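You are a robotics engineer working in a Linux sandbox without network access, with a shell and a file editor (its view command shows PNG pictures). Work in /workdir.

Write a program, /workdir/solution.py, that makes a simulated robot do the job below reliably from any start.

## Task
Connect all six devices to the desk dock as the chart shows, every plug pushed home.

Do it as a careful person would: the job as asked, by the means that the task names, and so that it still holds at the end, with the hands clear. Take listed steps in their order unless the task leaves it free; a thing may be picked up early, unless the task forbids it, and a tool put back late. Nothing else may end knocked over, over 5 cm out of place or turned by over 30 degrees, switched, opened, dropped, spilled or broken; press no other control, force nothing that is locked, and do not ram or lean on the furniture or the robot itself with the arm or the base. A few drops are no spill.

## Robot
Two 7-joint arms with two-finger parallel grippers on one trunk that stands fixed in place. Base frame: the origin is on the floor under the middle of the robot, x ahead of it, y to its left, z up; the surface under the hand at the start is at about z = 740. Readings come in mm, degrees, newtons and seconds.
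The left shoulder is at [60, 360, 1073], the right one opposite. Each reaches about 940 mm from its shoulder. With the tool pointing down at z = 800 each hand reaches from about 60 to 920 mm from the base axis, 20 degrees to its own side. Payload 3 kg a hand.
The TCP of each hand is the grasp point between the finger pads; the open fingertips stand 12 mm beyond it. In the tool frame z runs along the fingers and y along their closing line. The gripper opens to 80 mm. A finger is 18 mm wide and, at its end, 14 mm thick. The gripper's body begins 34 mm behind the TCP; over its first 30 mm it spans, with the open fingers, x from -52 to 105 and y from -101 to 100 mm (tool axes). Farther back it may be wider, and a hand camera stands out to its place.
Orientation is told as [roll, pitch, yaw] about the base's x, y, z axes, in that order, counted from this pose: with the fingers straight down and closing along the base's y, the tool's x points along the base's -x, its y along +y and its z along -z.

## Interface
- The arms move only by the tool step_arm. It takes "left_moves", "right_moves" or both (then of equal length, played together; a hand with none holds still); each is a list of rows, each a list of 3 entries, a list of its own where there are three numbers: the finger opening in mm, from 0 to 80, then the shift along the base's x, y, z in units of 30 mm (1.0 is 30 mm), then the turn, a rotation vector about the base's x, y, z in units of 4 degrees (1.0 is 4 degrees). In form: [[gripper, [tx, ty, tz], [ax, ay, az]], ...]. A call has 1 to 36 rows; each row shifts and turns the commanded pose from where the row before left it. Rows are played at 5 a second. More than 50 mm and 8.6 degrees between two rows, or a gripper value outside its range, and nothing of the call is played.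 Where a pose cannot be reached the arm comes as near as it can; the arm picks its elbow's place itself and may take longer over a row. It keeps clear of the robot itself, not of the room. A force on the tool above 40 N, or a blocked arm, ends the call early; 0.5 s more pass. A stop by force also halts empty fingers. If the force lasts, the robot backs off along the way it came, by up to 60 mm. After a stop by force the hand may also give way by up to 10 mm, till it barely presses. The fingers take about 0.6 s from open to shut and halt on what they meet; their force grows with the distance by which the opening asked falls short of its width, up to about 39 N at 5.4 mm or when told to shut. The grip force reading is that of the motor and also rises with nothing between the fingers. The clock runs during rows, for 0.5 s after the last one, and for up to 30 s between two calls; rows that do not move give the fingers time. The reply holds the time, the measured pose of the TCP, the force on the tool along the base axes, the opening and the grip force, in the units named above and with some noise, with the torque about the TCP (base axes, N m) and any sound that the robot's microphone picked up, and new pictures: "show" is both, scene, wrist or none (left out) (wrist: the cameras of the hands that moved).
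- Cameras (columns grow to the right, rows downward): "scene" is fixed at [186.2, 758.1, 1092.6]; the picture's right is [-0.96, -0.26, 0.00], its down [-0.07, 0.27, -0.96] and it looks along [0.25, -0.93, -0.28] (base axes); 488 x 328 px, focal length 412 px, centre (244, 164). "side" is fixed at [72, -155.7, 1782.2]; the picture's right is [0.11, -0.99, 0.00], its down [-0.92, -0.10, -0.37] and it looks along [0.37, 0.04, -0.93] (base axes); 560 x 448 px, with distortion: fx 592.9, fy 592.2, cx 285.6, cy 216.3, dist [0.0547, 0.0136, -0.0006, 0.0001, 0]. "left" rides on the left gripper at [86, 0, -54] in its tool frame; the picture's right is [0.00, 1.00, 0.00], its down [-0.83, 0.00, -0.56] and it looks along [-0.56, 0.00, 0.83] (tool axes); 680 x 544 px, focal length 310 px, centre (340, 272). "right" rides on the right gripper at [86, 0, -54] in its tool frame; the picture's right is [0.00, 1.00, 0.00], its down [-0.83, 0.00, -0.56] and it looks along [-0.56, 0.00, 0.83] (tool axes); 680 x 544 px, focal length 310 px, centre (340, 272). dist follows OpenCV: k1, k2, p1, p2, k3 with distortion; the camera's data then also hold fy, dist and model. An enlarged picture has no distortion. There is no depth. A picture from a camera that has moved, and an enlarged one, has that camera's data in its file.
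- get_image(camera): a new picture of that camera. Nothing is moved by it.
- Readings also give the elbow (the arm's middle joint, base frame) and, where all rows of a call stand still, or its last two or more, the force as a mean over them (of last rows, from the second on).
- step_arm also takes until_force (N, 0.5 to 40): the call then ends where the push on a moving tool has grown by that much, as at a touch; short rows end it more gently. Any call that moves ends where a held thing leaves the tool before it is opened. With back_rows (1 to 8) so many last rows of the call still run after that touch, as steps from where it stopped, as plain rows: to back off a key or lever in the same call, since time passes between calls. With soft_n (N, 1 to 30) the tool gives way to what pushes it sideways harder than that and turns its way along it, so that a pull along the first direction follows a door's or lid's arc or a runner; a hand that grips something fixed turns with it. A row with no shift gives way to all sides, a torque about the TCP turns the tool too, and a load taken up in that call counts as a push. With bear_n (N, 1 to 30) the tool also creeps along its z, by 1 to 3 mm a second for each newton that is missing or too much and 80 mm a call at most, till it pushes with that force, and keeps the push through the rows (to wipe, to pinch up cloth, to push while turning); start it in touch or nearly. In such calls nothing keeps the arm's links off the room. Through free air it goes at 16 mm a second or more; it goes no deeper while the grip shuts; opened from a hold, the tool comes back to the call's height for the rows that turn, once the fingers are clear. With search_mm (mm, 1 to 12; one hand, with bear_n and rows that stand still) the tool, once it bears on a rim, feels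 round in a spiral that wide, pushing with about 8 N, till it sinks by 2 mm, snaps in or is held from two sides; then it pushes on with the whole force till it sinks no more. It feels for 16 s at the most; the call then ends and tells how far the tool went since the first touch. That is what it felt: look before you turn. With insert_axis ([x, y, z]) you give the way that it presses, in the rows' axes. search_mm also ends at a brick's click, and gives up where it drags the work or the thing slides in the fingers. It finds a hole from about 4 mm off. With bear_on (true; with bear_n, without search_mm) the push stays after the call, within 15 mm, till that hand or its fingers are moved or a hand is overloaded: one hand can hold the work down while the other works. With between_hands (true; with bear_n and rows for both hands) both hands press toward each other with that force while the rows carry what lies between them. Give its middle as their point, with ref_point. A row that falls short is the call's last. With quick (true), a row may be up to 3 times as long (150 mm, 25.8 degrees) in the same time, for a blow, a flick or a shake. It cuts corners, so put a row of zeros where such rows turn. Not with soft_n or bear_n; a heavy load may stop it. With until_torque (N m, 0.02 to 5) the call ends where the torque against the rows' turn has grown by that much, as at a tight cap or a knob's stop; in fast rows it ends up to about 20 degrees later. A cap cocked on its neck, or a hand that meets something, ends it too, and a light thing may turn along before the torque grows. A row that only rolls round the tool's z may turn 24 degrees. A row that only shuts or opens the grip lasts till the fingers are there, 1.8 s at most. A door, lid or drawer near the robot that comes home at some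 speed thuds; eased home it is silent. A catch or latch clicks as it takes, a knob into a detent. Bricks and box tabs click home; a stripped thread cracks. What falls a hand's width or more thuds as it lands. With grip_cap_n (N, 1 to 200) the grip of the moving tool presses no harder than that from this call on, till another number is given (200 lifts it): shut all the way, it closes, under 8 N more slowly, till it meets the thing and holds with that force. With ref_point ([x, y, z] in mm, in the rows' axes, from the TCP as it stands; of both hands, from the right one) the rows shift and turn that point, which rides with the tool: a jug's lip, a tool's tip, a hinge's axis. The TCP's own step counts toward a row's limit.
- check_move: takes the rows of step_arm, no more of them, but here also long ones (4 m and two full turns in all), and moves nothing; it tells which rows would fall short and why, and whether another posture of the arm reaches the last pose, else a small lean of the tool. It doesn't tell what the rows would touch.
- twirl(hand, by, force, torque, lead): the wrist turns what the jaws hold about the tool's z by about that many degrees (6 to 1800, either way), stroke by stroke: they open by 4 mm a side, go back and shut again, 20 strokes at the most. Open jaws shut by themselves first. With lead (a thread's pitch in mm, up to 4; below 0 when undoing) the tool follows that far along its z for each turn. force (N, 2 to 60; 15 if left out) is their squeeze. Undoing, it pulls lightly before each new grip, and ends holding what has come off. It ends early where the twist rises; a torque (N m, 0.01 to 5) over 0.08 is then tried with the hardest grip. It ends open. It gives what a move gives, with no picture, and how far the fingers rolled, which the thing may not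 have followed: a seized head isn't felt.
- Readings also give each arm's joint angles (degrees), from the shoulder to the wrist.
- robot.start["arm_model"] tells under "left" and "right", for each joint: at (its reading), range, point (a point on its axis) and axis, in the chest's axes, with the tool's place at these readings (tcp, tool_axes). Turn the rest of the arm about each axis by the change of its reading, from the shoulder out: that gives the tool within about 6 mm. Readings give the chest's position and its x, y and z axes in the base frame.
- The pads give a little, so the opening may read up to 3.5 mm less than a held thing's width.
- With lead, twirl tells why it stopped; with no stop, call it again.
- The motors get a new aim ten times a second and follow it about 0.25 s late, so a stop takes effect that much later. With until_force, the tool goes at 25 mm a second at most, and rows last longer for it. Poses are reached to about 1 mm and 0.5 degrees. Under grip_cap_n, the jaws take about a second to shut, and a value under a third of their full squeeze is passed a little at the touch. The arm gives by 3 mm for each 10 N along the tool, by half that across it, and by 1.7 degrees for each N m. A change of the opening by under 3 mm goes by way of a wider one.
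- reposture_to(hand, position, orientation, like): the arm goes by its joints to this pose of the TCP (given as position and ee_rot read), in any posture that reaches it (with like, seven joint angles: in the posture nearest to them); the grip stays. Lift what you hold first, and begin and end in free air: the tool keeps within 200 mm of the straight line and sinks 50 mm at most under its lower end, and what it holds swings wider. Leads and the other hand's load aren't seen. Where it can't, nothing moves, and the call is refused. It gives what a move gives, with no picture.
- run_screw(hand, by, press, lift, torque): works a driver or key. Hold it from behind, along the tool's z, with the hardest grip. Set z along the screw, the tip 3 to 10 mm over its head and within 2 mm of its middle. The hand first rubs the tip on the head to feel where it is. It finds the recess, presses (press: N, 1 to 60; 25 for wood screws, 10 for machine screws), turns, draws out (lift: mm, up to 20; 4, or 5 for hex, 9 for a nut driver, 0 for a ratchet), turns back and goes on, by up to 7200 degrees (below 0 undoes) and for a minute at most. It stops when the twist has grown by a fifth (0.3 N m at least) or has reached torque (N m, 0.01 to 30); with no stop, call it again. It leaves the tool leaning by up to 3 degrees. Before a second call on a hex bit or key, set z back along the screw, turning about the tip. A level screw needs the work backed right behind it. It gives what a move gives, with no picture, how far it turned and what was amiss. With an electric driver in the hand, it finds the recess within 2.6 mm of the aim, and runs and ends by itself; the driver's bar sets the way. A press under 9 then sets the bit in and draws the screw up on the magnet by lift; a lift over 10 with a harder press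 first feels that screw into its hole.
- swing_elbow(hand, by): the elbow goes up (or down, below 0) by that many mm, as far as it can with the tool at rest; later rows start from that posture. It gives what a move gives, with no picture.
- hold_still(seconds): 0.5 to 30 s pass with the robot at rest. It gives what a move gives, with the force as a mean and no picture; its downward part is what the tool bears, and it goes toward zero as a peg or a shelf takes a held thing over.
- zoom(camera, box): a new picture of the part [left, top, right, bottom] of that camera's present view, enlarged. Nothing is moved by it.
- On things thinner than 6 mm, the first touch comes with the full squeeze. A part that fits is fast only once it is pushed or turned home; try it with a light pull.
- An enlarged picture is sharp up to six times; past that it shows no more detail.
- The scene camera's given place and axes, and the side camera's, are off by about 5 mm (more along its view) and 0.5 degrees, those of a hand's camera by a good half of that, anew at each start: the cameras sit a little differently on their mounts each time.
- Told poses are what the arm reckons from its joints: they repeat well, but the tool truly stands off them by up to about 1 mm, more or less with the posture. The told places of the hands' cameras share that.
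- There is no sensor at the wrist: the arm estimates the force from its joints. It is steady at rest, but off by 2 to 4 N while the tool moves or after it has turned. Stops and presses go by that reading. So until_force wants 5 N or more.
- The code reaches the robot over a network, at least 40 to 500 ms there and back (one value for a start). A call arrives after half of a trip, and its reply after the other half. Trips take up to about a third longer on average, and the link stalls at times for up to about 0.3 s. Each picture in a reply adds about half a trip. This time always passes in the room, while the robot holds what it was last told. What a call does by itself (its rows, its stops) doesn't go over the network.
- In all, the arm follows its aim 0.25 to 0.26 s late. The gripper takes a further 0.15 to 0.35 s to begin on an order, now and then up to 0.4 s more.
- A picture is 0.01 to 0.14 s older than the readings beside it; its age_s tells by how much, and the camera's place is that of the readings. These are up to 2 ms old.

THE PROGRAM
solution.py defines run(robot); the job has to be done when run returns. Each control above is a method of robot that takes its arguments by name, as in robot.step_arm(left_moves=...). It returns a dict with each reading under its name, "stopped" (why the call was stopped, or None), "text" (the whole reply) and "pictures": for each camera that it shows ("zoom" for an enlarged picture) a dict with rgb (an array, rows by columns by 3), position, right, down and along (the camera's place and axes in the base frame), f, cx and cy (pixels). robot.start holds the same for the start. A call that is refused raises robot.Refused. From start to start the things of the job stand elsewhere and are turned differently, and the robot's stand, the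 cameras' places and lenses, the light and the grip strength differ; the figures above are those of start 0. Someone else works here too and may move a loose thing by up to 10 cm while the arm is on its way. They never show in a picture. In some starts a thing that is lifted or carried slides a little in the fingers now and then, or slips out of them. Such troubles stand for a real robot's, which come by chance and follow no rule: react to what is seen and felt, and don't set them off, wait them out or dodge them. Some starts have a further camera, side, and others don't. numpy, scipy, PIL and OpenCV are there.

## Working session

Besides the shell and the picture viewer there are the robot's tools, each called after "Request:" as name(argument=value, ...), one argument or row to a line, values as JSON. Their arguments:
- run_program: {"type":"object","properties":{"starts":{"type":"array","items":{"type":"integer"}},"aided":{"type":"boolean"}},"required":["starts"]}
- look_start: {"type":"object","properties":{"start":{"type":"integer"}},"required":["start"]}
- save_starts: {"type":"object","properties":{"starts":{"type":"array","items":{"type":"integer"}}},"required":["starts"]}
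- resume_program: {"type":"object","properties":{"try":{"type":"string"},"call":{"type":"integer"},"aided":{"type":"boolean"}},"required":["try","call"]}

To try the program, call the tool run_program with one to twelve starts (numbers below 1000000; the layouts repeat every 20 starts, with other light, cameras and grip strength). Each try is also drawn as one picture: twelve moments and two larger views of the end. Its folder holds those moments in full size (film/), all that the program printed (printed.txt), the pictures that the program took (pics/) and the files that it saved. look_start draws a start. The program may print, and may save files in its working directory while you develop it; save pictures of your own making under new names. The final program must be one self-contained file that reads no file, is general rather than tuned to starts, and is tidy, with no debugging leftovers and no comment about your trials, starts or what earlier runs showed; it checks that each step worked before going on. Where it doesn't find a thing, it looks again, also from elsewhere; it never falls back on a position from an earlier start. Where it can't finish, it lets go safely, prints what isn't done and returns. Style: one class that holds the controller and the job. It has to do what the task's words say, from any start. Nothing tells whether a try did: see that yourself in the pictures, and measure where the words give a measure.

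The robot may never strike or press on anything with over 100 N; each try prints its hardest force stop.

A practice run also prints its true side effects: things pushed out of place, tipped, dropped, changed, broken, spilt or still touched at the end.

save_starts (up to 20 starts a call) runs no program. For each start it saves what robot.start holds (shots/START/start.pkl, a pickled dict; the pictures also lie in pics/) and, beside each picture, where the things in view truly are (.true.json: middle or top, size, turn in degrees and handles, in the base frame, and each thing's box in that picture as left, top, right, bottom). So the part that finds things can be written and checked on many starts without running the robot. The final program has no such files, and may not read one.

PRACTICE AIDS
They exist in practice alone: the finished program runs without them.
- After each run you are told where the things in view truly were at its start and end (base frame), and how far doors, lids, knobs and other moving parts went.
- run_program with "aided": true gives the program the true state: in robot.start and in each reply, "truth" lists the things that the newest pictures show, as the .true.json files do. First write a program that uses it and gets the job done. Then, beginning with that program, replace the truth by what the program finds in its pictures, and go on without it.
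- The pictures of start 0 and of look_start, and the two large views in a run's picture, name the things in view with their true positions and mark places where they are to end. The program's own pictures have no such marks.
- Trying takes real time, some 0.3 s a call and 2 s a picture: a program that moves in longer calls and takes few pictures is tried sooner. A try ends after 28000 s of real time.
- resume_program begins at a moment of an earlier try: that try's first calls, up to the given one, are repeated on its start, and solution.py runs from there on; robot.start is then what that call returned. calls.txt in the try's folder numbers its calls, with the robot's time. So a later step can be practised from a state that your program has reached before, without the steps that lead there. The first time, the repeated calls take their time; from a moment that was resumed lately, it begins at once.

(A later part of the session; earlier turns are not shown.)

```bash
cd /workdir; sed -n 1,400p dev/p2.py
```

```text
    # ------------------------------------------------------------------ moving

    def call(self, control, **arguments):
        """Works a control of the robot, and listens for a plug being pulled out."""
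        reply = getattr(self.robot, control)(**arguments)
        if 'pop' in str(reply.get('heard')):
            self.suspect_near()
        return reply

    def pose(self, hand):
        return self.state[hand + '_position'] + self.height_error[hand] * UP, tool_axes(*self.state[hand + '_ee_rot'])

    def width(self, hand):
        return self.state[hand + '_gripper_width']

    def tucked(self, hand):
        return self.state[hand + '_joint angles'][4] > 12

    def rows(self, hand, poses, pace):
        """Rows that take the hand through the poses, with a pause at each."""
        rows, opening = [], float(self.opening[hand])
        for start, goal in zip([self.pose(hand), *poses], poses):
            shift, turn = offset(start, goal)
            count = int(max(np.linalg.norm(shift) / pace, np.linalg.norm(turn) / 7)) + 1
            rows += [[opening, (shift / count / 30).tolist(), (turn / count / 4).tolist()]] * count
            rows.append([opening, [0, 0, 0], [0, 0, 0]])
        return rows

    def move(self, hand, *poses, pace=40., **options):
        """Moves through the poses; tells whether that went without a stop."""
        rows = self.rows(hand, poses, pace)
        for first in range(0, len(rows), 36):
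            self.state = self.call('step_arm', **{hand + '_moves': rows[first:first + 36]}, **options)
            if self.state['stopped']:
                return False
        return True

    def shift(self, hand, shift, **options):
        return self.move(hand, moved(self.pose(hand), shift), **options)

    def reach(self, hand, *poses, pace=40., within=4.):
        """Moves through the poses in free air and makes sure that the hand is at the last."""
        for route in (poses, poses[-1:], poses[-1:]):
            if not self.move(hand, *route, pace=pace):
                self.suspect_near()
                raise RuntimeError(f"the {hand} hand was stopped: {self.state['stopped']}")
            miss = max(np.linalg.norm(part) for part in offset(self.pose(hand), poses[-1]))
            if miss < within or miss > 25:
                break
        if miss > 4:
            raise RuntimeError(f'the {hand} hand falls short')

    def suspect_near(self):
        """The hand at work has met something: the devices beside it may have been shifted."""
        place = min((self.pose(hand)[0] for hand in HANDS), key=lambda position: position[2])[:2]
        self.suspects = [device for device in self.standing() if np.linalg.norm(device.pose[:2] - place) < 190]

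    def set_fingers(self, hand, opening, force=200):
        self.opening[hand] = opening
        self.shift(hand, 0, grip_cap_n=force)

    def let_go(self, hand, opening, way):
        """Opens the fingers, takes back what the arm has given to a push, and withdraws them along their length."""
        give = min(self.state[hand + '_wrist_force'][0], 0) / 3 * AHEAD
        self.set_fingers(hand, opening)
        self.load[hand], slack = None, moved(self.pose(hand), give)
        self.move(hand, slack, moved(slack, -way * slack[1][:, 2]), pace=15.)

    def travel(self, hand, goal, *but):
        """Goes to a pose by the shortest way that keeps clear of things."""
        start, cloud, load = self.pose(hand), self.obstacles(*but), self.load[hand]
        opening = max(self.width(hand), self.opening[hand])
        ends = self.clearance([start, goal], opening, cloud, load)
        routes = []
        for height, back in itertools.product((0, 75, 110) if load else (0, 110, 160, 220, 270), (0, 25, 60, 120)):
            above = [(np.r_[p[0] - back, p[1], max(p[2], DESK + height)], axes) for p, axes in (start, goal)]
            routes.append([start, *above, goal])
        routes.sort(key=lambda route: sum(np.linalg.norm(b[0] - a[0]) for a, b in zip(route, route[1:])))
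        best = None
        for route in routes:
            route = [start] + [b for a, b in zip(route, route[1:]) if (b[0] != a[0]).any() or b[1] is not a[1]]
            poses = along(route)
            apart = [np.linalg.norm([p - end[0] for p, _ in poses], axis=1) for end in (start, goal)]
            needed = np.minimum(12, np.minimum(ends[0] + apart[0] / 6, ends[1] + apart[1] / 6) - 1.5)
            lack = (needed - self.clearance(poses, opening, cloud, load)).max()
            if best is None or lack < best[0]:
                best = lack, route
            if lack <= 0:
                break
        self.note('travel', hand, [r[0].round().tolist() for r in best[1][1:]], 'lean', round(lean_of(goal)), 'lack', round(best[0], 1), 'ends', ends.round(1))  #D
        if best[0] > 6:
            raise RuntimeError(f'no free way for the {hand} hand')
        self.reach(hand, *best[1][1:], pace=25. if load else 45.)

    def reposture(self, hand, position, joints):
        """Rises well above the desk, and goes by the joints to that place and posture."""
        x, y, z = self.pose(hand)[0]
        if z < DESK + 245:
            try:
                self.travel(hand, stance((np.clip(x, 420, 480), y, DESK + 260), 0))
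            except RuntimeError:
                self.shift(hand, [-20, 0, 120], pace=15.)
        self.state = self.call('reposture_to', hand=hand, position=list(position), orientation=[0, 0, 0],
                               like=list(joints))
        if self.state['stopped']:
            raise RuntimeError(f"the {hand} arm was stopped: {self.state['stopped']}")

    def park(self, hand):
        rest = (380, 410 * HANDS[hand], 1150)
        if np.linalg.norm(self.pose(hand)[0] - rest) > 20:
            self.reposture(hand, rest, RESTING)

    def take_over(self, side):
        """Gives the hand of that side, ready for work, while the other gets out of its way."""
        hand, other = ('left', 'right') if side > 0 else ('right', 'left')
        self.park(other)
        if not self.tucked(hand) or self.state[hand + '_joint angles'][4] > 150:
            self.reposture(hand, (430, 260 * HANDS[hand], 1020), TUCKED)
        return hand

    def vantage(self, place, yaw, lean, back, height):
        """A roomy pose that has the camera so far behind and above a place, or else farther off."""
        cloud = self.obstacles()
        for extra in range(0, 300, 15):
            eye, axes = stance(place - (back + .7 * extra) * heading(yaw) + (height + extra) * UP, lean, yaw)
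            pose = eye - axes @ CAMERA, axes
            if self.clearance([pose], 80, cloud)[0] > 18:
                break
        return pose

    # ------------------------------------------------------------------ surveying

    def look_with_both(self, x, middle, spread, z, lean):
        """Pictures from both hands, held high over the desk and that far to either side of a middle."""
        for hand in HANDS:
            if self.pose(hand)[0][2] < DESK + 235 or self.tucked(hand):
                self.park(hand)
        self.opening = dict.fromkeys(HANDS, 80.)
        rows = {hand: self.rows(hand, [stance((x, middle + side * spread, z), lean)], 45.)
                for hand, side in HANDS.items()}
        count = max(map(len, rows.values()))
        moves = {hand + '_moves': own + own[-1:] * (count - len(own)) for hand, own in rows.items()}
        self.state = self.call('step_arm', **moves)
        return [self.look(hand) for hand in HANDS]

    def survey(self):
        """Finds the dock, the devices and the plugs, from further places as long as a device is missing."""
        views = self.look_with_both(440, -35, 265, 990, -20) + self.look_with_both(620, -35, 265, 1060, -15)
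        for x, spread in ((520, 200), (380, 200), (680, 330), (None, None)):
            if self.confirm(views, self.dock) or self.find_device(views, self.dock, .55):
                break
            if x is None:
                raise RuntimeError('the dock is not to be seen')
            views += self.look_with_both(x, -35, spread, 1080, -10)
        if self.rail is None:
            self.rail, self.middle = self.dock.pose[0] + self.dock.depth + 8, self.dock.pose[1]
        others = [device for device in self.devices.values() if device is not self.dock]
        looks = (-10, 320, -10, .65), (120, 400, 0, .63), (40, 220, -10, .6), (200, 300, 0, .55)
        for back, spread, lean, least in looks:
            views += self.look_with_both(min(self.rail - back, 740), self.middle, spread, 1060, lean)
            others = [device for device in others if not self.confirm(views, device)]
            others = [device for device in others if not self.find_device(views, device, least)]
            self.note('devices', *[f'{d.name}{d.pose}' for d in self.devices.values()], 'missing', [d.name for d in others])  #D
            if not others:
                break
        self.scan(views, self.desk_area())
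        self.note('plugs', *[f'{p.colour}{p.pose.round()}{p.quality:.2f}' for p in self.plugs])  #D

    def desk_area(self):
        return np.array([self.rail - 360, self.rail, self.middle - 590, self.middle + 540])

    def search_plugs(self, hand, colour):
        """Looks over the hand's half of the desk, from further places as long as a plug is missing."""
        for back, across in ((200, 200), (230, 0), (170, 380), (280, 150), (140, 100)):
            if len(self.loose(colour)) == len(self.open_ports(colour)):
                return
            self.take_over(HANDS[hand])
            self.opening[hand] = 80.
            self.travel(hand, stance((max(self.rail - back, 380), self.middle + HANDS[hand] * across, DESK + 235), -10))
            self.scan([self.look(hand)], self.desk_area())

    def locate(self, device):
        """Looks at a device from close by, and searches for it if it isn't where it was; gives the hand."""
        for attempt in range(3):
            if device.pose is not None:
                hand = self.take_over(1 if device is self.dock else device.pose[1] - self.middle)
                self.opening[hand] = 80.
                back = 110 if device.pose[0] > self.rail else 170
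                self.travel(hand, self.vantage(spot(device.pose, 0, 0, 0), 0, 6, back, device.height + 120))
                views = [self.look(hand)]
                if self.confirm(views, device, by_bars=device is self.dock):
                    return hand
                if not attempt and self.find_device(views, device):
                    continue
            self.survey()
        raise RuntimeError(f'the {device.name} is not to be seen')

    # ------------------------------------------------------------------ setting the devices against the rail

    def push_pose(self, device, lean, face):
        """The hand's pose with its fingertips at a face that stands square at that x."""
        tips = 11.7 * np.sin(np.radians(lean)) + 9 * np.cos(np.radians(lean))
        return stance((face - tips, device.pose[1], DESK + (55 if device is self.dock else 45)), lean)

    def plan_push(self, device, opening, first):
        """The x to which the hand can push the device's face from first on, and the least lean for that."""
        flush, cloud = self.rail - device.depth, self.obstacles(device)
        own = placed(device.skin[device.skin[:, 2] > 75], (flush, device.pose[1], 0))[0]
        faces, plans = np.linspace(first - 14, flush, 25), [(0, 0)]
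        for lean in (14, 32, 43):
            poses = [self.push_pose(device, lean, face) for face in faces]
            if self.clearance(poses[-1:], opening, own)[0] > 3:
                free = np.cumprod(self.clearance(poses, opening, cloud) > 3).sum()
                plans.append((faces[free - 1] if free else 0, lean))
        self.note('push plans', device.name, round(flush, 1), np.round(plans).tolist())  #D
        return max(plans, key=lambda plan: min(plan[0], flush - self.slack(device)))

    @staticmethod
    def slack(device):
        """The power bank takes no plug, so it only has to be out of the way."""
        return 18 if device.name == 'power bank' else 0

    def seat(self, device):
        """Pushes a device square against the rail, which then takes the push of its plug."""
        face, slack, device.seated = None, self.slack(device), False
        for tolerance in range(5, 12):
            hand = self.locate(device)
            skew = np.radians(abs(device.pose[2])) * max(device.width, device.depth) / 2
            if face is not None and max(abs(device.pose[0] - face), 2.4 * skew) < tolerance:
                self.place_rail(face + device.depth - 2)
                if self.rail - device.depth - face < tolerance:
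                    device.pose, device.seated = np.array([face, device.pose[1], 0.]), True
                    return
            if device.pose[0] > self.rail:
                self.fetch(hand, device)
            elif slack and self.rail - device.depth - device.pose[0] < slack + 3:
                device.seated = True
                return
            else:
                face = self.push(hand, device)
                if face is None:
                    return
        raise RuntimeError(f'the {device.name} does not come to stand against the rail')

    def place_rail(self, stop):
        """The rail stands at the farthest x to which the back of a device has been pushed."""
        if not self.stops:
            self.middle = self.dock.pose[1]
        if stop > self.rail + 2:
            for device in self.standing():
                device.seated = False
        self.stops.append(stop)
        self.rail = max(self.stops)

    def push(self, hand, device):
        """One push with both fingertips; gives the x at which the face stopped, None if there is no room."""
        flush, yaw, opening = self.rail - device.depth, device.pose[2], min(device.width - 40, 62)
        first = min(device.pose[0] - device.width / 2 * abs(np.sin(np.radians(yaw))), flush)
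        farthest, lean = self.plan_push(device, opening, first)
        if farthest < min(first + 6, flush):
            return None
        self.opening[hand] = opening
        self.travel(hand, moved(self.push_pose(device, lean, first - 14), -2 * UP))
        beyond = 50 if device is self.dock else 5 if farthest == flush else 0
        self.shove(hand, (farthest + beyond - first + 14) * AHEAD)
        for drag in range(4):
            face = self.pose(hand)[0][0] - self.push_pose(device, lean, 0)[0][0]
            self.note('pushed', device.name, 'short', round(flush - face, 1), self.state[hand + '_wrist_force'], bool(self.state['stopped']))  #D
            if beyond != 5 or flush - face < 2 or abs(yaw) < 3 or drag == 3:
                break
            # Wedged on a rear corner: draw the front sideways, round that corner.
            across = np.sign(yaw) * min(flush - face, 10) * device.depth / device.width
            self.shift(hand, (flush + 2 - face) * AHEAD + across * LEFT, pace=2., until_force=16)
            device.pose[1] = self.pose(hand)[0][1]
        self.shift(hand, -25 * AHEAD, pace=15.)
        device.pose = np.array([face, device.pose[1], 0.])
        return face

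    def shove(self, hand, way):
        """Pushes, rising a little so as not to pin the thing down, and on after a stop while that gains ground."""
        goal = moved(self.pose(hand), way + min(.07 * way[0], 6) * UP)
        for _ in range(6):
            before = self.pose(hand)[0][0]
            if self.move(hand, goal, pace=2.5, until_force=16) or self.pose(hand)[0][0] < before + 2.5:
                return
            if self.pose(hand)[0][0] > goal[0][0] - 7:
                return

    def plan_carry(self, device):
        """A grip from above and a free place before the rail, for a device that stands behind it."""
        box, side = [box for box in device.boxes if box.half.min() > 10][-1], np.sign(device.pose[1] - self.middle)
        whole, fixed = self.obstacles(*self.plugs), self.obstacles(device, *self.plugs)
        places = [np.array([self.rail - device.depth - gap, self.middle + side * across, 0.])
                  for gap in (8, 30, 55, 80) for across in range(150, 411, 6)]
        best = None
        for lean, short in itertools.product((12, 0, 24, -10), (4, 12, 20)):
            grip = Thing(lean=lean, ahead=box.middle[0] - short * (box.half[0] > 25),
                         above=box.middle[2] + box.half[2] - 21)
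            grasp = holding(grip, device.pose, 0)
            room = self.clearance(along([moved(grasp, 50 * UP), grasp]), 80, whole).min()
            load = self.as_load(device, grasp)
            for place in places if room > 1 else []:
                cost = (self.rail - place[0]) / 2 + abs(place[1] - device.pose[1]) / 8
                cost += abs(lean - 12) + short ** 2 / 10 + 40 / room
                if best is None or cost < best[0] - 1:
                    down = holding(grip, place, 0)
                    seated = holding(grip, (self.rail - device.depth - 20, *place[1:]), 0)
                    flank = fixed[(fixed[:, 2] < DESK + 40)]
                    free = min(self.clearance([down, moved(down, 40 * UP)], 80, fixed).min() + 10,
                               self.clearance([down, seated], 0, flank, load).min())
                    cost += 6 * max(24 - free, 0)
                    if free > 12 and (best is None or cost < best[0]):
                        best = cost, grip, place
        if best is None:
            raise RuntimeError(f'no way to carry the {device.name}')
        return best[1:]

    def plan_lift(self, device, grasp, down):
        """The lowest free way for a gripped device: along the back of the rail, and then over it."""
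        cloud, load = self.obstacles(device), self.as_load(device, grasp)

        def room(*route):
            return self.clearance(along(route), 80, cloud, load).min()
        for height, back in itertools.product((68, 80, 95, 130, 146, 190), (0, 15, None)):
            via = grasp if back is None else (np.r_[grasp[0][0] + back, down[0][1:]], down[1])
            low, high = ([moved(pose, rise * UP) for pose in (grasp, via)] for rise in (8, height))
            over = high[1], moved(down, height * UP)
            if room(*over) > 9:
                if room(*low, over[0]) > min(6, room(low[0]) - 1):
                    return [*low, *over]
                if room(*high) > 9:
                    break
        return [*high, over[1]]

    def fetch(self, hand, device):
        """Lifts a device over the rail and sets it down before it."""
        grip, place = self.plan_carry(device)
        self.note('carry', grip, place)  #D
        ground = np.r_[place[0] - 45, self.rail, place[1] + np.array([-1, 1]) * (device.width / 2 + 20)]
        for plug in list(self.plugs):
            points = placed(plug.skin, plug.pose)[0, :, :2]
            if ((points > ground[::2]) & (points < ground[1::2])).all(1).any():
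                self.clear_away(hand, plug, ground[0] - 25)
        self.opening[hand] = 80.
        self.travel(hand, holding(grip, device.pose, 65))
        # From so near, the place of the part to be gripped is seen better than the device's turn.
        pose, quality = self.fit_device([self.look(hand)], device, device.pose, (4, 2.5, 1.5, 1))
        error = spot(pose, grip.ahead, 0, 0) - spot(device.pose, grip.ahead, 0, 0)
        self.note('top', device.pose, pose, error, round(quality, 2))  #D
        if quality < .48 or np.abs(error).max() > 10:
            return
        device.pose = device.pose + error
        grasp, down = holding(grip, device.pose, 0), holding(grip, place, 0)
        route = self.plan_lift(device, grasp, down)
        self.reach(hand, moved(grasp, 42 * UP), within=1.)
        if self.move(hand, grasp, pace=5., until_force=8):
            self.set_fingers(hand, 0)
            self.note('route', [r[0].round().tolist() for r in route], self.width(hand))  #D
            if 30 < self.width(hand) < device.width + 3:
                if self.move(hand, *route, moved(down, 22 * UP), pace=18.):
                    device.pose = place
                elif self.width(hand) > 30:
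                    (position, axes), down, top = self.pose(hand), grasp, route[-1][0][2] + 15
                    self.move(hand, (np.r_[position[:2], top], axes), (np.r_[grasp[0][:2], top], grasp[1]),
                              moved(grasp, 35 * UP), pace=12.)
                if self.width(hand) > 30:
                    self.move(hand, moved(down, -2 * UP), pace=2., until_force=7)
        self.let_go(hand, 80, 50)

    # ------------------------------------------------------------------ picking plugs up and laying them down

    def plan_grip(self, plug, port):
        """The best grip with which the hand fits at the plug and, if one is given, at the port."""
        cloud, width, best = self.obstacles(plug, port), plug.lead.width, None
        hanging = [(-BODY - BOOT - d, 0, PORT_HEIGHT - d / 4) for d in range(0, 60, 3)]
        cables = np.vstack([self.cables] + [placed(hanging, other.pose)[0] for other in self.plugged(port)])
        cables = cables[np.linalg.norm(cables - spot(plug.pose, -BODY, 0, 0), axis=1) < 55]
        q = local(cables, plug.pose)
        cables = cables[(np.abs(q[:, 1]) > 6) | (q[:, 0] > -BODY) | (q[:, 2] > 6)]
        for lean, back in itertools.product((6, 14, 22, 28, 32, 36), (12, 16, 20, 24, 26, 28)):
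            if lean > 14 and abs(plug.pose[2]) > 48:
                continue
            tips = 12 * np.cos(np.radians(lean)) + 9 * np.sin(np.radians(lean))
            grip = Thing(lean=lean, ahead=-back, above=tips + 1.6 - plug.lead.height / 2, width=width)
            cost = abs(lean - 12) / 4 + abs(back - 15 - lean / 5) / 2
            if port:
                room = self.clearance([holding(grip, self.port_pose(port), PORT_HEIGHT)], width + 2, cloud)[0]
                cost += 20 / min(room, 6) if room > 1.5 else np.inf
            grasp = holding(grip, plug.pose, plug.axis)
            for gap in (7, 4.5, 2.5) if best is None or cost < best[0] else ():
                room = self.clearance([grasp, moved(grasp, 15 * UP)], width + 2 * gap, cloud).min()
                crossed = min(self.clearance([grasp], opening, cables)[0] for opening in (0, width + 2 * gap)) < 0
                total = cost + 8 / gap + (12 / min(room, 6) if room > 1 else np.inf) + 6 * crossed
                if total < (best[0] if best else np.inf):
                    best = total, Thing(**vars(grip), opening=width + 2 * gap)

    def plan_draw(self, view, plug):
        """Where to grip a plug's lead and where to draw it to, so that the plug comes to lie in the open."""
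```

```bash
cd /workdir; sed -n 400,806p dev/p2.py
```

```text
        """Where to grip a plug's lead and where to draw it to, so that the plug comes to lie in the open."""
        cloud, best = self.obstacles(plug), None
        leads = sum(self.share(view, colour) for colour in LEADS)
        bare, lone = (np.float32(softened(view, chart, 1.5, spot(plug.pose, 0, 0, 0)) < .45)
                      for chart in (leads, leads - self.share(view, plug.colour)))

        def crowding(chart, pose, *area):
            return 1 - sample(chart, project(view, placed(level(area, 4 - DESK, 2.), pose))).mean()
        lanes = [self.port_pose(port)[1] for port in self.open_ports(plug.colour) if port.device.pose is not None]
        for pose in self.trace(view, plug):
            apart = np.linalg.norm(plug.pose[:2] - pose[:2])
            repeats = sum(np.linalg.norm(pose[:2] - place) < 14 for place in self.drawn_at)
            for yaw in np.clip(pose[2] * np.array([1, .5, 0]), -40, 40):
                grasp, jaws = stance(spot(pose, 0, 0, 12), 0, yaw), (*pose[:2], yaw)
                if abs(yaw - pose[2]) > 35 or self.clearance([grasp, moved(grasp, 20 * UP)], 20, cloud).min() < 1.5:
                    continue
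                effort = abs(apart - 53) / 3 + abs(yaw - pose[2]) / 10 + 25 * repeats
                effort += 400 * crowding(lone, jaws, -11, 12, -10, 11) + 100 * crowding(lone, jaws, -14, 19, -30, 31)
                effort += 300 * (crowding(bare, jaws, -10, 13, -26, -7) + crowding(bare, jaws, -10, 13, 8, 27))
                for turn, way in itertools.product(range(-60, 61, 20), (45, 70)):
                    drawn = stance(grasp[0] + 2 * UP - way * heading(turn), 0)
                    follows = min(1, 60 / apart) * way * heading(turn)
                    towed = Thing(colour=plug.colour, pose=plug.pose * [1, 1, .3] - follows)
                    cost = effort + way / 10 + min([abs(towed.pose[1] - lane) for lane in lanes], default=0) / 6
                    cost += max(335 - drawn[0][0], 0) + 200 * crowding(lone, towed.pose, -38, 16, -22, 23)
                    if best is None or cost < best[0]:
                        cost += self.awkwardness(towed, 20, cloud) / 4
                    if (best is None or cost < best[0]) and self.clearance(along([grasp, drawn]), 4, cloud).min() > 1:
                        best = cost, grasp, drawn, towed.pose
        if best is None:
            raise RuntimeError(f'the {plug.colour} lead is out of reach of the fingers')
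        self.note('DRAW', plug.colour, plug.pose, round(best[0]), best[1][0], best[2][0], best[3])  #D
        return best[1:]

    def awkwardness(self, plug, margin, cloud):
        """What speaks against a plug lying there: the loops of other leads, and lack of room to grip it."""
        usual = holding(Thing(lean=14, ahead=-20, above=15.5), plug.pose, 0)
        room = self.clearance([usual], LEADS[plug.colour].width + 10, cloud)[0]
        return 6 * sum(self.intrusion(colour, plug, margin) for colour in LEADS) + 60 * max(6 - room, 0)

    def draw_out(self, hand, view, plug):
        """Draws a plug over the desk by its lead."""
        self.missed.discard(plug.colour)
        grasp, drawn, towed = self.plan_draw(view, plug)
        self.drawn_at.append(grasp[0][:2])
        self.opening[hand] = 20.
        self.travel(hand, moved(grasp, 34 * UP), plug)
        self.reach(hand, moved(grasp, 26 * UP), within=1.)
        if self.move(hand, moved(grasp, 8 * UP), pace=4., until_force=9):
            self.move(hand, moved(grasp, -3 * UP), pace=1.5, until_force=5)
        else:
            self.suspect_near()
        if self.pose(hand)[0][2] > grasp[0][2] + 2.5:
            self.shift(hand, 30 * UP, pace=15.)
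            raise RuntimeError(f'the fingers do not get down to the desk beside the {plug.colour} lead')
        # Fully shut fingers would squeeze the lead out.
        self.set_fingers(hand, 2.5)
        self.move(hand, drawn, pace=5., until_force=10)
        self.let_go(hand, 16, 30)
        plug.pose = towed

    def plug_for(self, port):
        """Of a lead's loose plugs, the one at the port's end of it."""
        outward = -port.side if port.device is self.dock else port.side
        return max(self.loose(port.colour), key=lambda plug: plug.pose[1] * outward)

    def sight_plug(self, hand, plug, port):
        """Looks at a plug from close by until it lies where the camera was aimed, and in the open; gives it as seen."""
        draws = 0
        for _ in range(7):
            self.take_over(HANDS[hand])
            grip = self.plan_grip(plug, port)
            self.opening[hand], lean = 44., grip.lean if grip else 10
            place = spot(plug.pose, -BODY / 2, 0, 0)
            self.travel(hand, self.vantage(place, np.clip(plug.pose[2], -45, 45), lean, 100, 125 - 1.5 * lean))
            view = self.look(hand)
            near = np.clip(place[0] + np.array([-90, 130]), *self.desk_area()[:2])
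            self.scan([view], np.r_[near, place[1] - 140, place[1] + 140], .42)
            seen = list(self.plugs)
            self.search_plugs(hand, plug.colour)
            if not self.loose(plug.colour):
                break
            old = plug.pose
            nearest = min(self.loose(plug.colour), key=lambda other: np.abs(other.pose - old)[:2].sum())
            plug = self.plug_for(port) if port else nearest
            self.note('sighted', plug.colour, old, '->', plug.pose, round(plug.quality, 2))  #D
            if any(plug is other for other in seen) and np.linalg.norm(plug.pose[:2] - old[:2]) < 35:
                awkward = plug.colour in self.missed or self.covered(view, plug) or not self.plan_grip(plug, None)
                if not awkward or draws == 2:
                    return plug
                draws += 1
                self.attempt(self.draw_out, hand, view, plug)
        raise RuntimeError(f'the {plug.colour} plug is not to be seen')

    def seek_plug(self, hand, port):
        self.search_plugs(hand, port.colour)
        if not self.loose(port.colour):
            raise RuntimeError(f'no loose {port.colour} plug is to be seen')
        return self.sight_plug(hand, self.plug_for(port), port)

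    def grasp(self, hand, plug, grip):
        """Closes the fingers on a plug, and notes in the grip how it sits in them."""
        grasp = holding(grip, plug.pose, plug.axis)
        self.note('pick', plug.colour, grip)  #D
        self.opening[hand] = grip.opening
        self.travel(hand, moved(grasp, 22 * UP), plug)
        self.reach(hand, moved(grasp, 14 * UP), within=.8)
        if not self.move(hand, grasp, pace=3., until_force=9):
            self.shift(hand, .7 * UP)
        for second in (False, True):
            if second:
                # A cable may lie beside the plug: close above it.
                self.set_fingers(hand, grip.opening)
                self.move(hand, moved(grasp, 4.2 * UP))
            ahead, _, above = local(self.pose(hand)[0], plug.pose) - plug.axis * UP
            if above > grip.above + 6:
                break
            # Lightly at first, so as not to crush a cable against the plug.
            self.set_fingers(hand, 0, 10)
            self.note('light', round(self.width(hand) - grip.width, 1), self.state[hand + '_grasp_force'])  #D
            if abs(self.width(hand) - grip.width) < 2:
                self.set_fingers(hand, 0)
            self.note('gripped', round(self.width(hand) - grip.width, 1), 'ahead', round(ahead, 1), 'high', round(above - grip.above, 1), self.state[hand + '_wrist_force'])  #D
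            if abs(self.width(hand) - grip.width + .8) < 1.5:
                grip.ahead, grip.above = ahead, above
                self.plugs = [other for other in self.plugs if other is not plug]
                self.load[hand] = self.as_load(plug, holding(grip, plug.pose, plug.axis))
                self.load[hand].grip = grip
                return
        self.missed.add(plug.colour)
        self.let_go(hand, grip.opening, 35)
        raise RuntimeError(f'the fingers did not close on the {plug.colour} plug alone')

    def pick(self, hand, plug, grip, alone=True):
        """Grips and lifts a plug, after drawing it from under a cable that lies across its front.
        If it has to come alone and another lead comes with it, it is put back."""
        self.grasp(hand, plug, grip)
        start, cloud = self.pose(hand), self.obstacles()
        draped = np.abs(local(self.cables, plug.pose)[:, :2] - [4, 0]) < [plug.lead.tip + 4, plug.lead.width / 2 + 10]
        self.note('draped', draped.all(1).sum())  #D
        for back in (32, 24, 16) if draped.all(1).sum() > 12 else ():
            drawn = moved(start, 5 * UP - back * heading(plug.pose[2]))
            room = self.clearance(along([start, drawn]), grip.width, cloud, self.load[hand]).min()
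            if drawn[0][0] > 335 and room > .5:
                self.move(hand, drawn, pace=6., until_force=12)
                break
        low = self.pose(hand)
        self.shift(hand, (start[0][2] + PORT_HEIGHT + 18 - plug.axis - low[0][2]) * UP, pace=12.)
        self.check_hold(hand)
        if alone and grip.lean < 25 and self.entangled(self.look(hand, self.pose(hand)[0], 3)):
            self.move(hand, low, pace=4., until_force=9)
            self.let_go(hand, grip.opening, 35)
            self.plugs.append(self.new_plug(plug.colour, plug.pose + (low[0] - start[0]) * [1, 1, 0]))
            self.missed.add(plug.colour)
            raise RuntimeError(f'another lead came along with the {plug.colour} plug')

    def check_hold(self, hand):
        load = self.load[hand]
        if self.width(hand) < load.grip.width - 4:
            self.let_go(hand, load.grip.width + 5, 35)
            raise RuntimeError(f'the {load.thing.colour} plug slipped out of the fingers')

    def lay_down(self, hand, limit):
        """Lays the held plug on a free spot nearby, with its front short of that x."""
        self.check_hold(hand)
        load = self.load[hand]
        plug, grip = load.thing, load.grip
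        x, y = self.pose(hand)[0][:2]
        cloud, best = self.obstacles(), None
        for front, across in itertools.product(np.arange(limit, min(limit, 370) - 1, -15), range(-96, 97, 8)):
            plug.pose = pose = np.array([front, y + across, 0.])
            cables = np.abs(local(self.cables, pose)[:, :2] + [BODY / 2, 0]) < [BODY / 2 + 8, plug.lead.width / 2 + 18]
            cost = np.hypot(front + grip.ahead - x, across) + min(cables.all(1).sum(), 60)
            if best is None or cost < best[0]:
                cost += self.awkwardness(plug, 32, cloud)
            if best is None or cost < best[0]:
                room = self.clearance([holding(grip, pose, plug.axis)], grip.width + 10, cloud, load)[0]
                cost += 60 * max(6 - room, 0)
            if best is None or cost < best[0]:
                best = cost, pose
        plug = self.new_plug(plug.colour, best[1])
        down = holding(grip, plug.pose, plug.axis)
        self.note('lay down', plug.colour, best)  #D
        self.travel(hand, moved(down, 35 * UP))
        self.reach(hand, moved(down, 14 * UP))
        self.move(hand, down, pace=2.5, until_force=7)
        self.let_go(hand, grip.width + 10, 35)
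        self.plugs.append(plug)

    def clear_away(self, hand, plug, limit):
        """Moves a plug that lies in the way, or where it can't be gripped well, to a free spot."""
        plug = self.sight_plug(hand, plug, None)
        grip = self.plan_grip(plug, None)
        if not grip:
            raise RuntimeError(f'the {plug.colour} plug is out of reach of the fingers')
        self.pick(hand, plug, grip)
        self.lay_down(hand, limit)

    # ------------------------------------------------------------------ plugging in

    def in_the_way(self, port):
        return [plug for plug in self.plugs if self.intrusion(port.colour, plug, 20)]

    def connect(self, port):
        """Puts the right plug into a port, after moving the plugs that its lead would come to lie on."""
        if not port.device.seated:
            self.seat(port.device)
        if not port.device.seated:
            raise RuntimeError(f'no room to push the {port.device.name} against the rail')
        hand = self.take_over(port.side)
        plug = self.seek_plug(hand, port)
        for other in self.in_the_way(port):
            self.note('WAY', other.colour, other.pose, round(self.intrusion(port.colour, other, 20)))  #D
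            self.attempt(self.clear_away, hand, other, self.rail - 112)
            plug = self.seek_plug(hand, port)
        if not self.plan_grip(plug, port):
            self.clear_away(hand, plug, self.rail - 150)
            plug = self.seek_plug(hand, port)
        grip = self.plan_grip(plug, port)
        if not grip:
            raise RuntimeError(f'no room for the fingers at the {port.colour} plug')
        self.pick(hand, plug, grip, port.tries < 4)
        self.line_up(hand, port)
        self.push_home(hand, port)
        if port.firm:
            port.mark = self.gauge(port)
        else:
            self.inspect(port)

    def line_up(self, hand, port):
        """Sights the port over the held plug, and brings the tip before it."""
        grip, tip, device = self.load[hand].grip, LEADS[port.colour].tip, port.device

        def aim(gap, rise=0.):
            return holding(grip, self.port_pose(port), PORT_HEIGHT + rise, tip + gap)
        self.travel(hand, aim(30, 18))
        self.reach(hand, aim(30, -7 - max(grip.lean - 14, 0) / 3))
        self.check_hold(hand)
        view = self.look(hand, spot(self.port_pose(port), 0, 0, PORT_HEIGHT), 4)
        (side, up), quality = self.find_port(view, port, 8)
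        self.note('port', port.colour, device.name, round(side, 1), round(up, 1), round(quality, 2))  #D
        clear = quality > (.8 if port.tries < 3 else .6)
        if clear and abs(up - .5) > 3 and port.tries < 4:
            # The arm reckons its height wrongly, or the device has moved; the next sighting tells which.
            self.height_error[hand] = np.clip(self.height_error[hand] - up, -5, 5)
            clear = False
        if not clear:
            device.seated = False
            raise RuntimeError(f'the {port.colour} port of the {device.name} is not where it was')
        device.pose[1] += side
        self.reach(hand, aim(15), aim(5), pace=10., within=.7)
        self.check_hold(hand)

    def push_home(self, hand, port):
        """Pushes the held plug in until it bears hard and goes no farther, and lets go of it.
        It is firm once it has clicked."""
        lead, device = LEADS[port.colour], port.device
        home, way = holding(self.load[hand].grip, self.port_pose(port), PORT_HEIGHT), heading(device.pose[2])
        self.move(hand, moved(home, 5.5 * way), pace=2.5, until_force=24)
        searched, bore, before = False, False, np.inf
        for step in range(12):
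            short, push = (home[0] - self.pose(hand)[0]) @ way, -way @ self.state[hand + '_wrist_force']
            port.firm = port.firm or 'snap' in str(self.state.get('heard'))
            port.filled = port.filled or port.firm or short < 4
            self.note('INSERT', port.colour, device.name, 'snap', port.firm, 'short', (home[0] - self.pose(hand)[0]).round(1), self.state[hand + '_wrist_force'], bool(self.state['stopped']), self.state.get('heard'))  #D
            entered = port.filled or short < lead.tip - 3
            slipped = self.width(hand) < lead.width - 4 or (port.firm and short < -8)
            bears = port.firm and push > 16
            ended = push > 26 or (bears and (bore or before - short < .4))
            if ended or slipped or step == 11 or (searched and not entered):
                break
            bore, before = bears, short
            if entered:
                self.shift(hand, 2.2 * way)
            else:
                self.shift(hand, 0, bear_n=20, search_mm=5, insert_axis=way.tolist())
                searched = True
        device.seated = device.seated and port.filled and short > -9
        if not port.filled:
            self.shift(hand, -30 * way, pace=8.)
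            raise RuntimeError(f'the {port.colour} plug does not enter the port of the {device.name}')
        self.let_go(hand, lead.width + 5, 35)

    def view_port(self, port, lean, back, height, zoom=1):
        """A picture of the plug in a port, from that far behind and above it."""
        hand, home = self.take_over(port.side), self.port_pose(port)
        self.opening[hand] = 44.
        self.travel(hand, self.vantage(spot(home, -BODY / 2, 0, 0), 0, lean, back, height))
        return self.look(hand, spot(home, -BODY / 2, 0, PORT_HEIGHT), zoom)

    def gauge(self, port):
        """How far forward the plug in a port stands, as seen from nearly straight above."""
        return self.find_shoulder(self.view_port(port, 0, 32, port.device.height + 90, 3), port)

    def inspect(self, port):
        """Tells whether a plug is still as far in as when it was pushed home. If it isn't, or is in
        doubt, it is gripped again and pushed; a port that is seen to be empty is noted."""
        if port.mark and -.7 < (self.gauge(port) or 0) - port.mark < 4:
            return True
        for again in (False, True):
            if again:
                self.locate(port.device)
            view, home = self.view_port(port, 14, 110, 135), self.port_pose(port)
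            plug = self.new_plug(port.colour, home, PORT_HEIGHT)
            self.fit_plug([view], plug, self.standing(), (3.5, 2.5, 1.5, 1))
            ahead, side, _ = local(spot(plug.pose, 0, 0, 0), home)
            seen = plug.quality > .3 and abs(side) < 7 and -plug.lead.tip - 2 < ahead < 12
            empty = self.find_port(view, port, 8)[1] > .82
            self.note('inspect', port.colour, port.device.name, empty, port.firm, round(ahead, 1), round(side, 1), round(plug.pose[2] - home[2]), round(plug.quality, 2))  #D
            if seen and not empty:
                break
        if empty and not seen:
            port.filled, port.firm, port.mark = False, False, None
            return False
        if port.firm and not port.mark and not (seen and ahead < -3.5):
            return True
        self.note('REPRESS', port.colour, port.device.name)  #D
        port.device.pose[1] += side * seen
        plug.pose = np.r_[spot(self.port_pose(port), ahead * seen, 0, 0)[:2], home[2]]
        hand, grip = self.take_over(port.side), self.plan_grip(plug, port)
        if not grip:
            raise RuntimeError(f'no room for the fingers at the {port.colour} plug')
        self.grasp(hand, plug, grip)
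        self.push_home(hand, port)
        port.firm, port.mark = True, self.gauge(port)
        return False

    # ------------------------------------------------------------------ the job

    def attempt(self, step, *things):
        """Runs a step and gives its result; if it fails, says why, frees the hands and looks at what they met."""
        try:
            return step(*things)
        except (RuntimeError, self.robot.Refused) as trouble:
            print(f'{self.state["time"]:.0f} s: {trouble}')
            self.note('TROUBLE', trouble)  #D
            self.troubles += 1
        for hand in HANDS:
            try:
                if self.load[hand]:
                    self.lay_down(hand, self.rail - 150)
            except (RuntimeError, self.robot.Refused):
                if self.load[hand]:
                    self.shift(hand, (DESK + 17 - self.pose(hand)[0][2]) * UP, pace=4., until_force=7)
                    self.let_go(hand, self.width(hand) + 10, 40)
        suspects, self.suspects = self.suspects, []
        for device in suspects:
            with suppress(RuntimeError, self.robot.Refused):
                self.locate(device)

    def drawback(self, port):
        """What speaks against doing this port next. A lead goes into the dock first, inner leads before the
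        outer ones that loop round them, and no lead should come to lie on another's plug."""
        early = port.device is not self.dock and len(self.open_ports(port.colour)) > 1
        inner = sum(encloses(port.colour, colour) for colour in LEADS if self.open_ports(colour))
        idle = not self.tucked('left' if port.side > 0 else 'right')
        return 50 * port.tries + 140 * (early + inner) + 10 * idle + 15 * len(self.in_the_way(port))

    def seat_all(self):
        """Seats the dock, then side by side the devices, the foremost first."""
        others = sorted(self.standing(self.dock), key=lambda d: d.pose[0] if d.pose[0] < self.rail else 0)
        left = [device for device in others if device.pose[1] > self.middle]
        right = [device for device in others if device.pose[1] <= self.middle]
        for device in [self.dock] + 2 * left + 2 * right:
            if not device.seated:
                self.attempt(self.seat, device)

    def to_do(self):
        return [port for port in self.ports
                if not port.filled and port.tries < MOST_TRIES and self.troubles < MOST_TROUBLES]

    def connect_all(self):
        if self.to_do():
            self.seat_all()
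        while self.to_do():
            port = min(self.to_do(), key=self.drawback)
            self.note('NEXT', port.colour, port.device.name, *[f'{p.colour[:3]}{self.drawback(p):.0f}' for p in self.to_do()])  #D
            port.tries += 1
            self.attempt(self.connect, port)

    def inspect_all(self):
        """Looks at every plug that is in, the working hand's first; tells whether all of them are home."""
        first = 1 if self.tucked('left') else -1
        filled = [port for port in self.ports if port.filled]
        filled.sort(key=lambda port: (-first * port.side, -first * self.port_pose(port)[1]))
        return all([self.attempt(self.inspect, port) for port in filled])

    def work(self):
        """Connects and inspects until every plug is seen to be home, parks the hands and tells what is left."""
        for _ in range(2):
            if self.rail is None:
                self.attempt(self.survey)
        for _ in range(4 if self.rail else 0):
            self.connect_all()
            if self.troubles >= MOST_TROUBLES or self.inspect_all():
                break
        for hand in HANDS:
            self.attempt(self.park, hand)
        for port in self.ports:
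            if not port.filled:
                print(f'Not done: the {port.colour} plug in the {port.device.name}.')
            elif not port.firm:
                print(f'Not made sure of: that the {port.colour} plug is home in the {port.device.name}.')


def run(robot):
    DockJob(robot).work()
```

```bash
cd /workdir; sed -n 305,402p dev/p1.py; cat dev/dbg.py
```

```text
        for position, axes in poses:
            near = (cloud[np.abs(cloud - position - 30 * UP).max(1) < 220] - position) @ axes
            folded = np.c_[near[:, 0], np.abs(near[:, 1]) - opening / 2, near[:, 2]]
            parts = [(folded, p) for p in self.finger_planes] + [(near, p) for p in self.palm_planes]
            rooms.append(min((planes[:, :3] @ points.T + planes[:, 3:]).max(0).min(initial=30.)
                             for points, planes in parts + ([(near, load.planes)] if load else [])))
        return np.array(rooms)

    @staticmethod
    def as_load(thing, pose):
        """A thing's hull in the frame of a hand at that pose."""
        points = (placed([corners(box) for box in thing.boxes], thing.pose)[0] - pose[0]) @ pose[1]
        return Thing(thing=thing, corners=points, planes=np.unique(ConvexHull(points).equations.round(4), axis=0))

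    # ------------------------------------------------------------------ pictures

    def look(self, hand, target=None, zoom=1):
        """A picture from the hand's camera, enlarged about target if asked, with its place put right."""
        if zoom == 1:
            picture = self.call('get_image', camera=hand)['pictures'][hand]
        else:
            position, axes = self.pose(hand)
            x, y, z = (target - position) @ axes - CAMERA
            middle = np.array([340, 272]) + 310 * np.array([y, -.827 * x - .563 * z]) / (.827 * z - .563 * x)
            size = np.array([5, 4]) * round(136 / zoom)
            corner = np.clip(middle - size / 2, 0, [680, 544] - size).astype(int)
            box = [*corner.tolist(), *(corner + size).tolist()]
            picture = self.call('zoom', camera=hand, box=box)['pictures']['zoom']
        u, _, v = np.linalg.svd(np.array([picture[k] for k in ('right', 'down', 'along')], float))
        view = Thing(hand=hand, rgb=picture['rgb'], eye=picture['position'] + self.height_error[hand] * UP, axes=u @ v,
                     f=picture['f'], centre=np.array([picture['cx'], picture['cy']]), pose=self.pose(hand),
                     opening=self.state[hand + '_gripper_width'], load=self.load[hand])
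        return self.develop(view)

    def develop(self, view):
        """Corrects a picture's place and colours by the fingers in it, and masks the hand and what it holds."""
        hand, (tcp, axes) = view.hand, view.pose
        tones = np.log(cv2.GaussianBlur(view.rgb.astype(np.float32), (0, 0), .6) + 4) @ TONE.T
        if hand not in self.mount:
            self.mount[hand] = self.mount_error(view, tones[..., 0])
        sight = (tcp - view.eye) / np.linalg.norm(tcp - view.eye)
        view.eye = view.eye + axes @ self.mount[hand][:3]
        view.axes = view.axes @ Rotation.from_rotvec(sight * self.mount[hand][3], degrees=True).as_matrix().T
        if hand not in self.grey:
            spots = np.array([on_finger(FINGER_GREY, side, view.opening) for side in (-1, 1)])
            self.grey[hand] = np.median(sample(tones, project(view, tcp + spots @ axes.T)), (0, 1))
        view.tones = tones - self.grey[hand]
        view.clear, view.shares = np.ones(tones.shape[:2], np.float32), None
        parts = [on_finger(part, side, view.opening) for part in FINGER for side in (-1, 1)]
        for part in parts + [np.maximum(PALM[0], [-99, -999, -60])] + ([view.load.corners] if view.load else []):
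            hull = cv2.convexHull(project(view, tcp + part @ axes.T).round().astype(np.int32))
            cv2.fillConvexPoly(view.clear, hull, 0)
        view.clear = cv2.erode(view.clear, np.ones((7, 7), np.uint8))
        return view

    @staticmethod
    def mount_error(view, brightness):
        """How the camera sits off its told place (shift, roll), from the edges of the finger pads."""
        tcp, axes = view.pose
        points, inward = [], []
        for side, (a, b) in itertools.product((-1, 1), PAD_EDGES):
            line = tcp + on_finger(np.vstack([np.linspace(a, b, 10)[1:-1], PAD_MIDDLE]), side, view.opening) @ axes.T
            pixels = project(view, line)
            normal = (pixels[-2] - pixels[0])[::-1] * [1, -1]
            points.append(line[:-1])
            inward += [normal * np.sign(normal @ (pixels[-1] - pixels[0])) / np.linalg.norm(normal)] * 8
        points, inward = np.vstack(points), np.array(inward)
        swing = np.radians(np.cross((tcp - view.eye) / np.linalg.norm(tcp - view.eye), points - tcp))
        weights, error = np.tile(np.repeat([1, 1, .5, .5], 8), 2), np.zeros(4)
        for gap, steps, reach, rounds in ((3., (1.5, 1.5, 1.5, 0), 7, 1), (1., (.4, .4, .4, .2), 2, 4)):
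            soft = cv2.GaussianBlur(brightness, (0, 0), gap * .6)

            def score(errors):
                pixels = project(view, points - errors[:, None, :3] @ axes.T - errors[:, None, 3:] * swing)
                return (sample(soft, pixels - gap * inward) - sample(soft, pixels + gap * inward)) @ weights
            error, _ = climb(score, error, steps, reach, rounds)
        return error

    @staticmethod
    def share(view, colour):
        """For each pixel, how surely it shows that lead, or the desk, rather than something else."""
        if view.shares is None:
            kinds = {**LEADS, 'wood': WOOD}
            odds = {name: likeness(view.tones, kind.tone, kind.spread) ** .5 for name, kind in kinds.items()}
            total = sum(odds.values()) + .03
            view.shares = {name: odd / total for name, odd in odds.items()}
        return view.shares[colour]

    # ------------------------------------------------------------------ finding devices

    def fit_device(self, views, device, pose, gaps):
        """Moves the device's outline onto the edges in the pictures; gives its pose and the contrast."""
        others, quality = self.standing(device) + self.plugged(), 0.
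        if self.rail is not None:
            others.append(Thing(pose=(self.rail, self.middle, 0), boxes=[block(4, 9, -449, 449, 0, 50, 0)]))
        boxes = [box for box in device.boxes if box.half.min() > 10]
        for gap in gaps:
            seen = []


# ---- development wrapper
import pickle, time, traceback
np.set_printoptions(suppress=True, precision=1, linewidth=250)
def lean_of(pose): return np.degrees(np.arcsin(-pose[1][2, 0]))
class Tap:
    def __init__(s, robot, log):
        s.r, s.log, s.start, s.Refused, s.n, s.truth = robot, log, robot.start, robot.Refused, 0, None
    def __getattr__(s, name):
        def call(**kw):
            r = getattr(s.r, name)(**kw); s.n += 1
            s.truth = r.get('truth')
            if 'time' in r and 'left_position' in r:
                hs = [h for h in HANDS if h + '_moves' in kw or kw.get('hand') == h] or ['left']
                ex = [l[:150] for l in r['text'].split('\n') if not any(l.startswith(k) for k in ("time", "left_", "right_", "chest", "left joints", "right joints", "stops so", "head pan"))]
                for h in hs:
                    s.log.write(f"    #{s.n} t{r['time']} {h[0]} n{len(kw.get(h + '_moves', []))} p{r[h + '_position']} r{r[h + '_ee_rot']} F{r[h + '_wrist_force']} w{r[h + '_gripper_width']} el{[round(e) for e in r[h + '_elbow']]} q{[round(e) for e in r[h + '_joint angles']]} {r['stopped'] or ''} {ex or ''}\n")
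            return r
        return call
class Dev(DockJob):
    def __init__(s, robot):
        s.log = open('log.txt', 'w', buffering=1); s.nv = 0
        super().__init__(Tap(robot, s.log))
    def note(s, *a):
        s.log.write(' '.join(str(x) for x in a) + '\n')
    def snapshot(s):
        return pickle.loads(pickle.dumps(dict(dev={k: (d.pose, d.seated) for k, d in s.devices.items()}, plugs=[(p.colour, p.pose, getattr(p, 'quality', 0)) for p in s.plugs], filled=[p.filled for p in s.ports], rail=s.rail, middle=s.middle, mount=s.mount, grey=s.grey, cables=s.cables.astype(np.float32)[:4000])))
    def develop(s, view):
        d = dict(vars(view)); d['rgb'] = cv2.imencode('.jpg', view.rgb[:, :, ::-1], [cv2.IMWRITE_JPEG_QUALITY, 97, cv2.IMWRITE_JPEG_SAMPLING_FACTOR, cv2.IMWRITE_JPEG_SAMPLING_FACTOR_444])[1]
        view = super().develop(view)
        pickle.dump(dict(view=d, job=s.snapshot(), truth=s.robot.truth), open(f'v{s.nv:03d}.pkl', 'wb'))
        s.note(f'VIEW {s.nv} #{s.robot.n} cpu {time.process_time():.0f}'); s.nv += 1
        return view
def run(robot):
    job = Dev(robot)
    try:
        job.work()
    except Exception:
        print(traceback.format_exc()[-1200:])
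    print('t', job.state['time'], 'views', job.nv, 'calls', job.robot.n)
    job.note('END', job.snapshot()['dev'])
```

```bash
cd /workdir/dev; cp p1.py p1_035.py; cp p2.py p2_035.py; grep -nE "pushed|push plans|confirm (drive|dock)|TROUBLE" ../runs/035_211/log.txt | cut -c1-170 | head -70; cat ed.py
```

```text
def sub(f,pairs):
    s=open('/workdir/dev/'+f).read()
    for a,b in pairs:
        assert s.count(a)==1,(s.count(a),a)
        s=s.replace(a,b)
    open('/workdir/dev/'+f,'w').write(s)grep: ../runs/035_211/log.txt: No such file or directory
```

```bash
cd /workdir/dev; for r in ../runs/035_* ../runs/034_*; do echo "$(basename $r): $(grep -E 'pushed dock' $r/log.txt | awk '{print $4}' | tr '\n' ' ') | $(grep -E 'confirm dock' $r/log.txt | sed 's/.*-> //' | tr '\n' ' ' | cut -c1-200)"; done
```

```text
035_start201: 9.2 9.3  | [562.2 -57.8   0.2] 0.68 [563.6 -56.   -0.5] 0.66 [563.5 -56.6  -0.3] 0.67 
035_start202: 5.9  | [655.2  40.    0.1] 0.74 [655.9  40.    0. ] 0.72 
035_start203: -7.4  | [ 592.4 -113.4   -0.5] 0.67 [ 607.6 -114.     0.1] 0.68 
035_start205: 16.5 -1.8  | [606.8 -59.8   0.1] 0.67 [607.1 -61.2   0.2] 0.69 [606.7 -60.5   0. ] 0.72 [607.3 -59.7  -0.4] 0.7 
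035_start207: -2.8  | [545.   -6.4  -5.2] 0.78 [556.9 -13.6   0.1] 0.74 
035_start208: 6.5  | [555.   -9.8   0.2] 0.77 [556.3  -9.6   0.1] 0.77 
035_start210: 5.7  | [654.2 -60.   -0.1] 0.74 [655.3 -60.    0. ] 0.74 
035_start211: 12.3 -2.4  | [549.4 -68.8  -1.9] 0.69 [551.9 -70.4  -0.7] 0.69 [551.9 -70.2  -0.6] 0.7 [557.8 -70.2  -0.5] 0.69 
035_start213: 7.7 -3.3  | [ 641.6 -101.8    2.6] 0.67 [ 645.1 -100.2    0.6] 0.66 [645.3 -99.6   0.3] 0.66 [ 657.9 -100.4    0.2] 0.67 
035_start215: 1.5  | [ 645.4 -154.8    4.1] 0.74 [ 657.  -152.2   -0.1] 0.74 
035_start216: 6.9  | [ 657.6 -106.4   -0.3] 0.68 [ 658.5 -106.4   -0.1] 0.68 
035_start217: -0.4  | [547.8 -51.4   0.1] 0.73 [557.4 -51.4   0. ] 0.72 
034_start180: 8.7  | [ 557.2 -111.2    0.1] 0.73 [ 558.3 -110.6    0. ] 0.74 
034_start181: 6.9  | [556.6 -60.8   0.3] 0.67 [557.5 -60.4  -0.2] 0.67 
034_start184: 7.3  | [557.  -59.4  -0.3] 0.71 [557.7 -59.8  -0.3] 0.69 
034_start185: 16.1  | [604.6 -58.   -0.3] 0.71 [605.7 -58.2  -0.3] 0.72 
034_start186: 4.3  | [548.4  -8.    3.5] 0.78 [554.   -5.    0.5] 0.76 
034_start187: -1.6  | [545.6  -7.8  -5. ] 0.71 [557.5 -14.4  -0.1] 0.68 
034_start189: -11.7  | [537.  -55.6   1.9] 0.66 [557.7 -54.6   0.1] 0.65 
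034_start192: -4.3  | [544.4 -56.6   2.6] 0.7 [558.3 -54.2   0.2] 0.72 
034_start194: 3.1  | [593.8  36.2  -2.4] 0.7 [607.1  32.6   0. ] 0.68 
034_start196: 9.7  | [ 657.2 -109.8   -0.1] 0.67 [ 658.3 -109.6   -0.2] 0.66 
034_start198: 3.0  | [600.   -0.2   0.8] 0.73 [607.8   1.2  -0.3] 0.72 
034_start199: 8.5  | [606.6 -58.8  -0.1] 0.69 [607.3 -59.6   0.3] 0.68 
```

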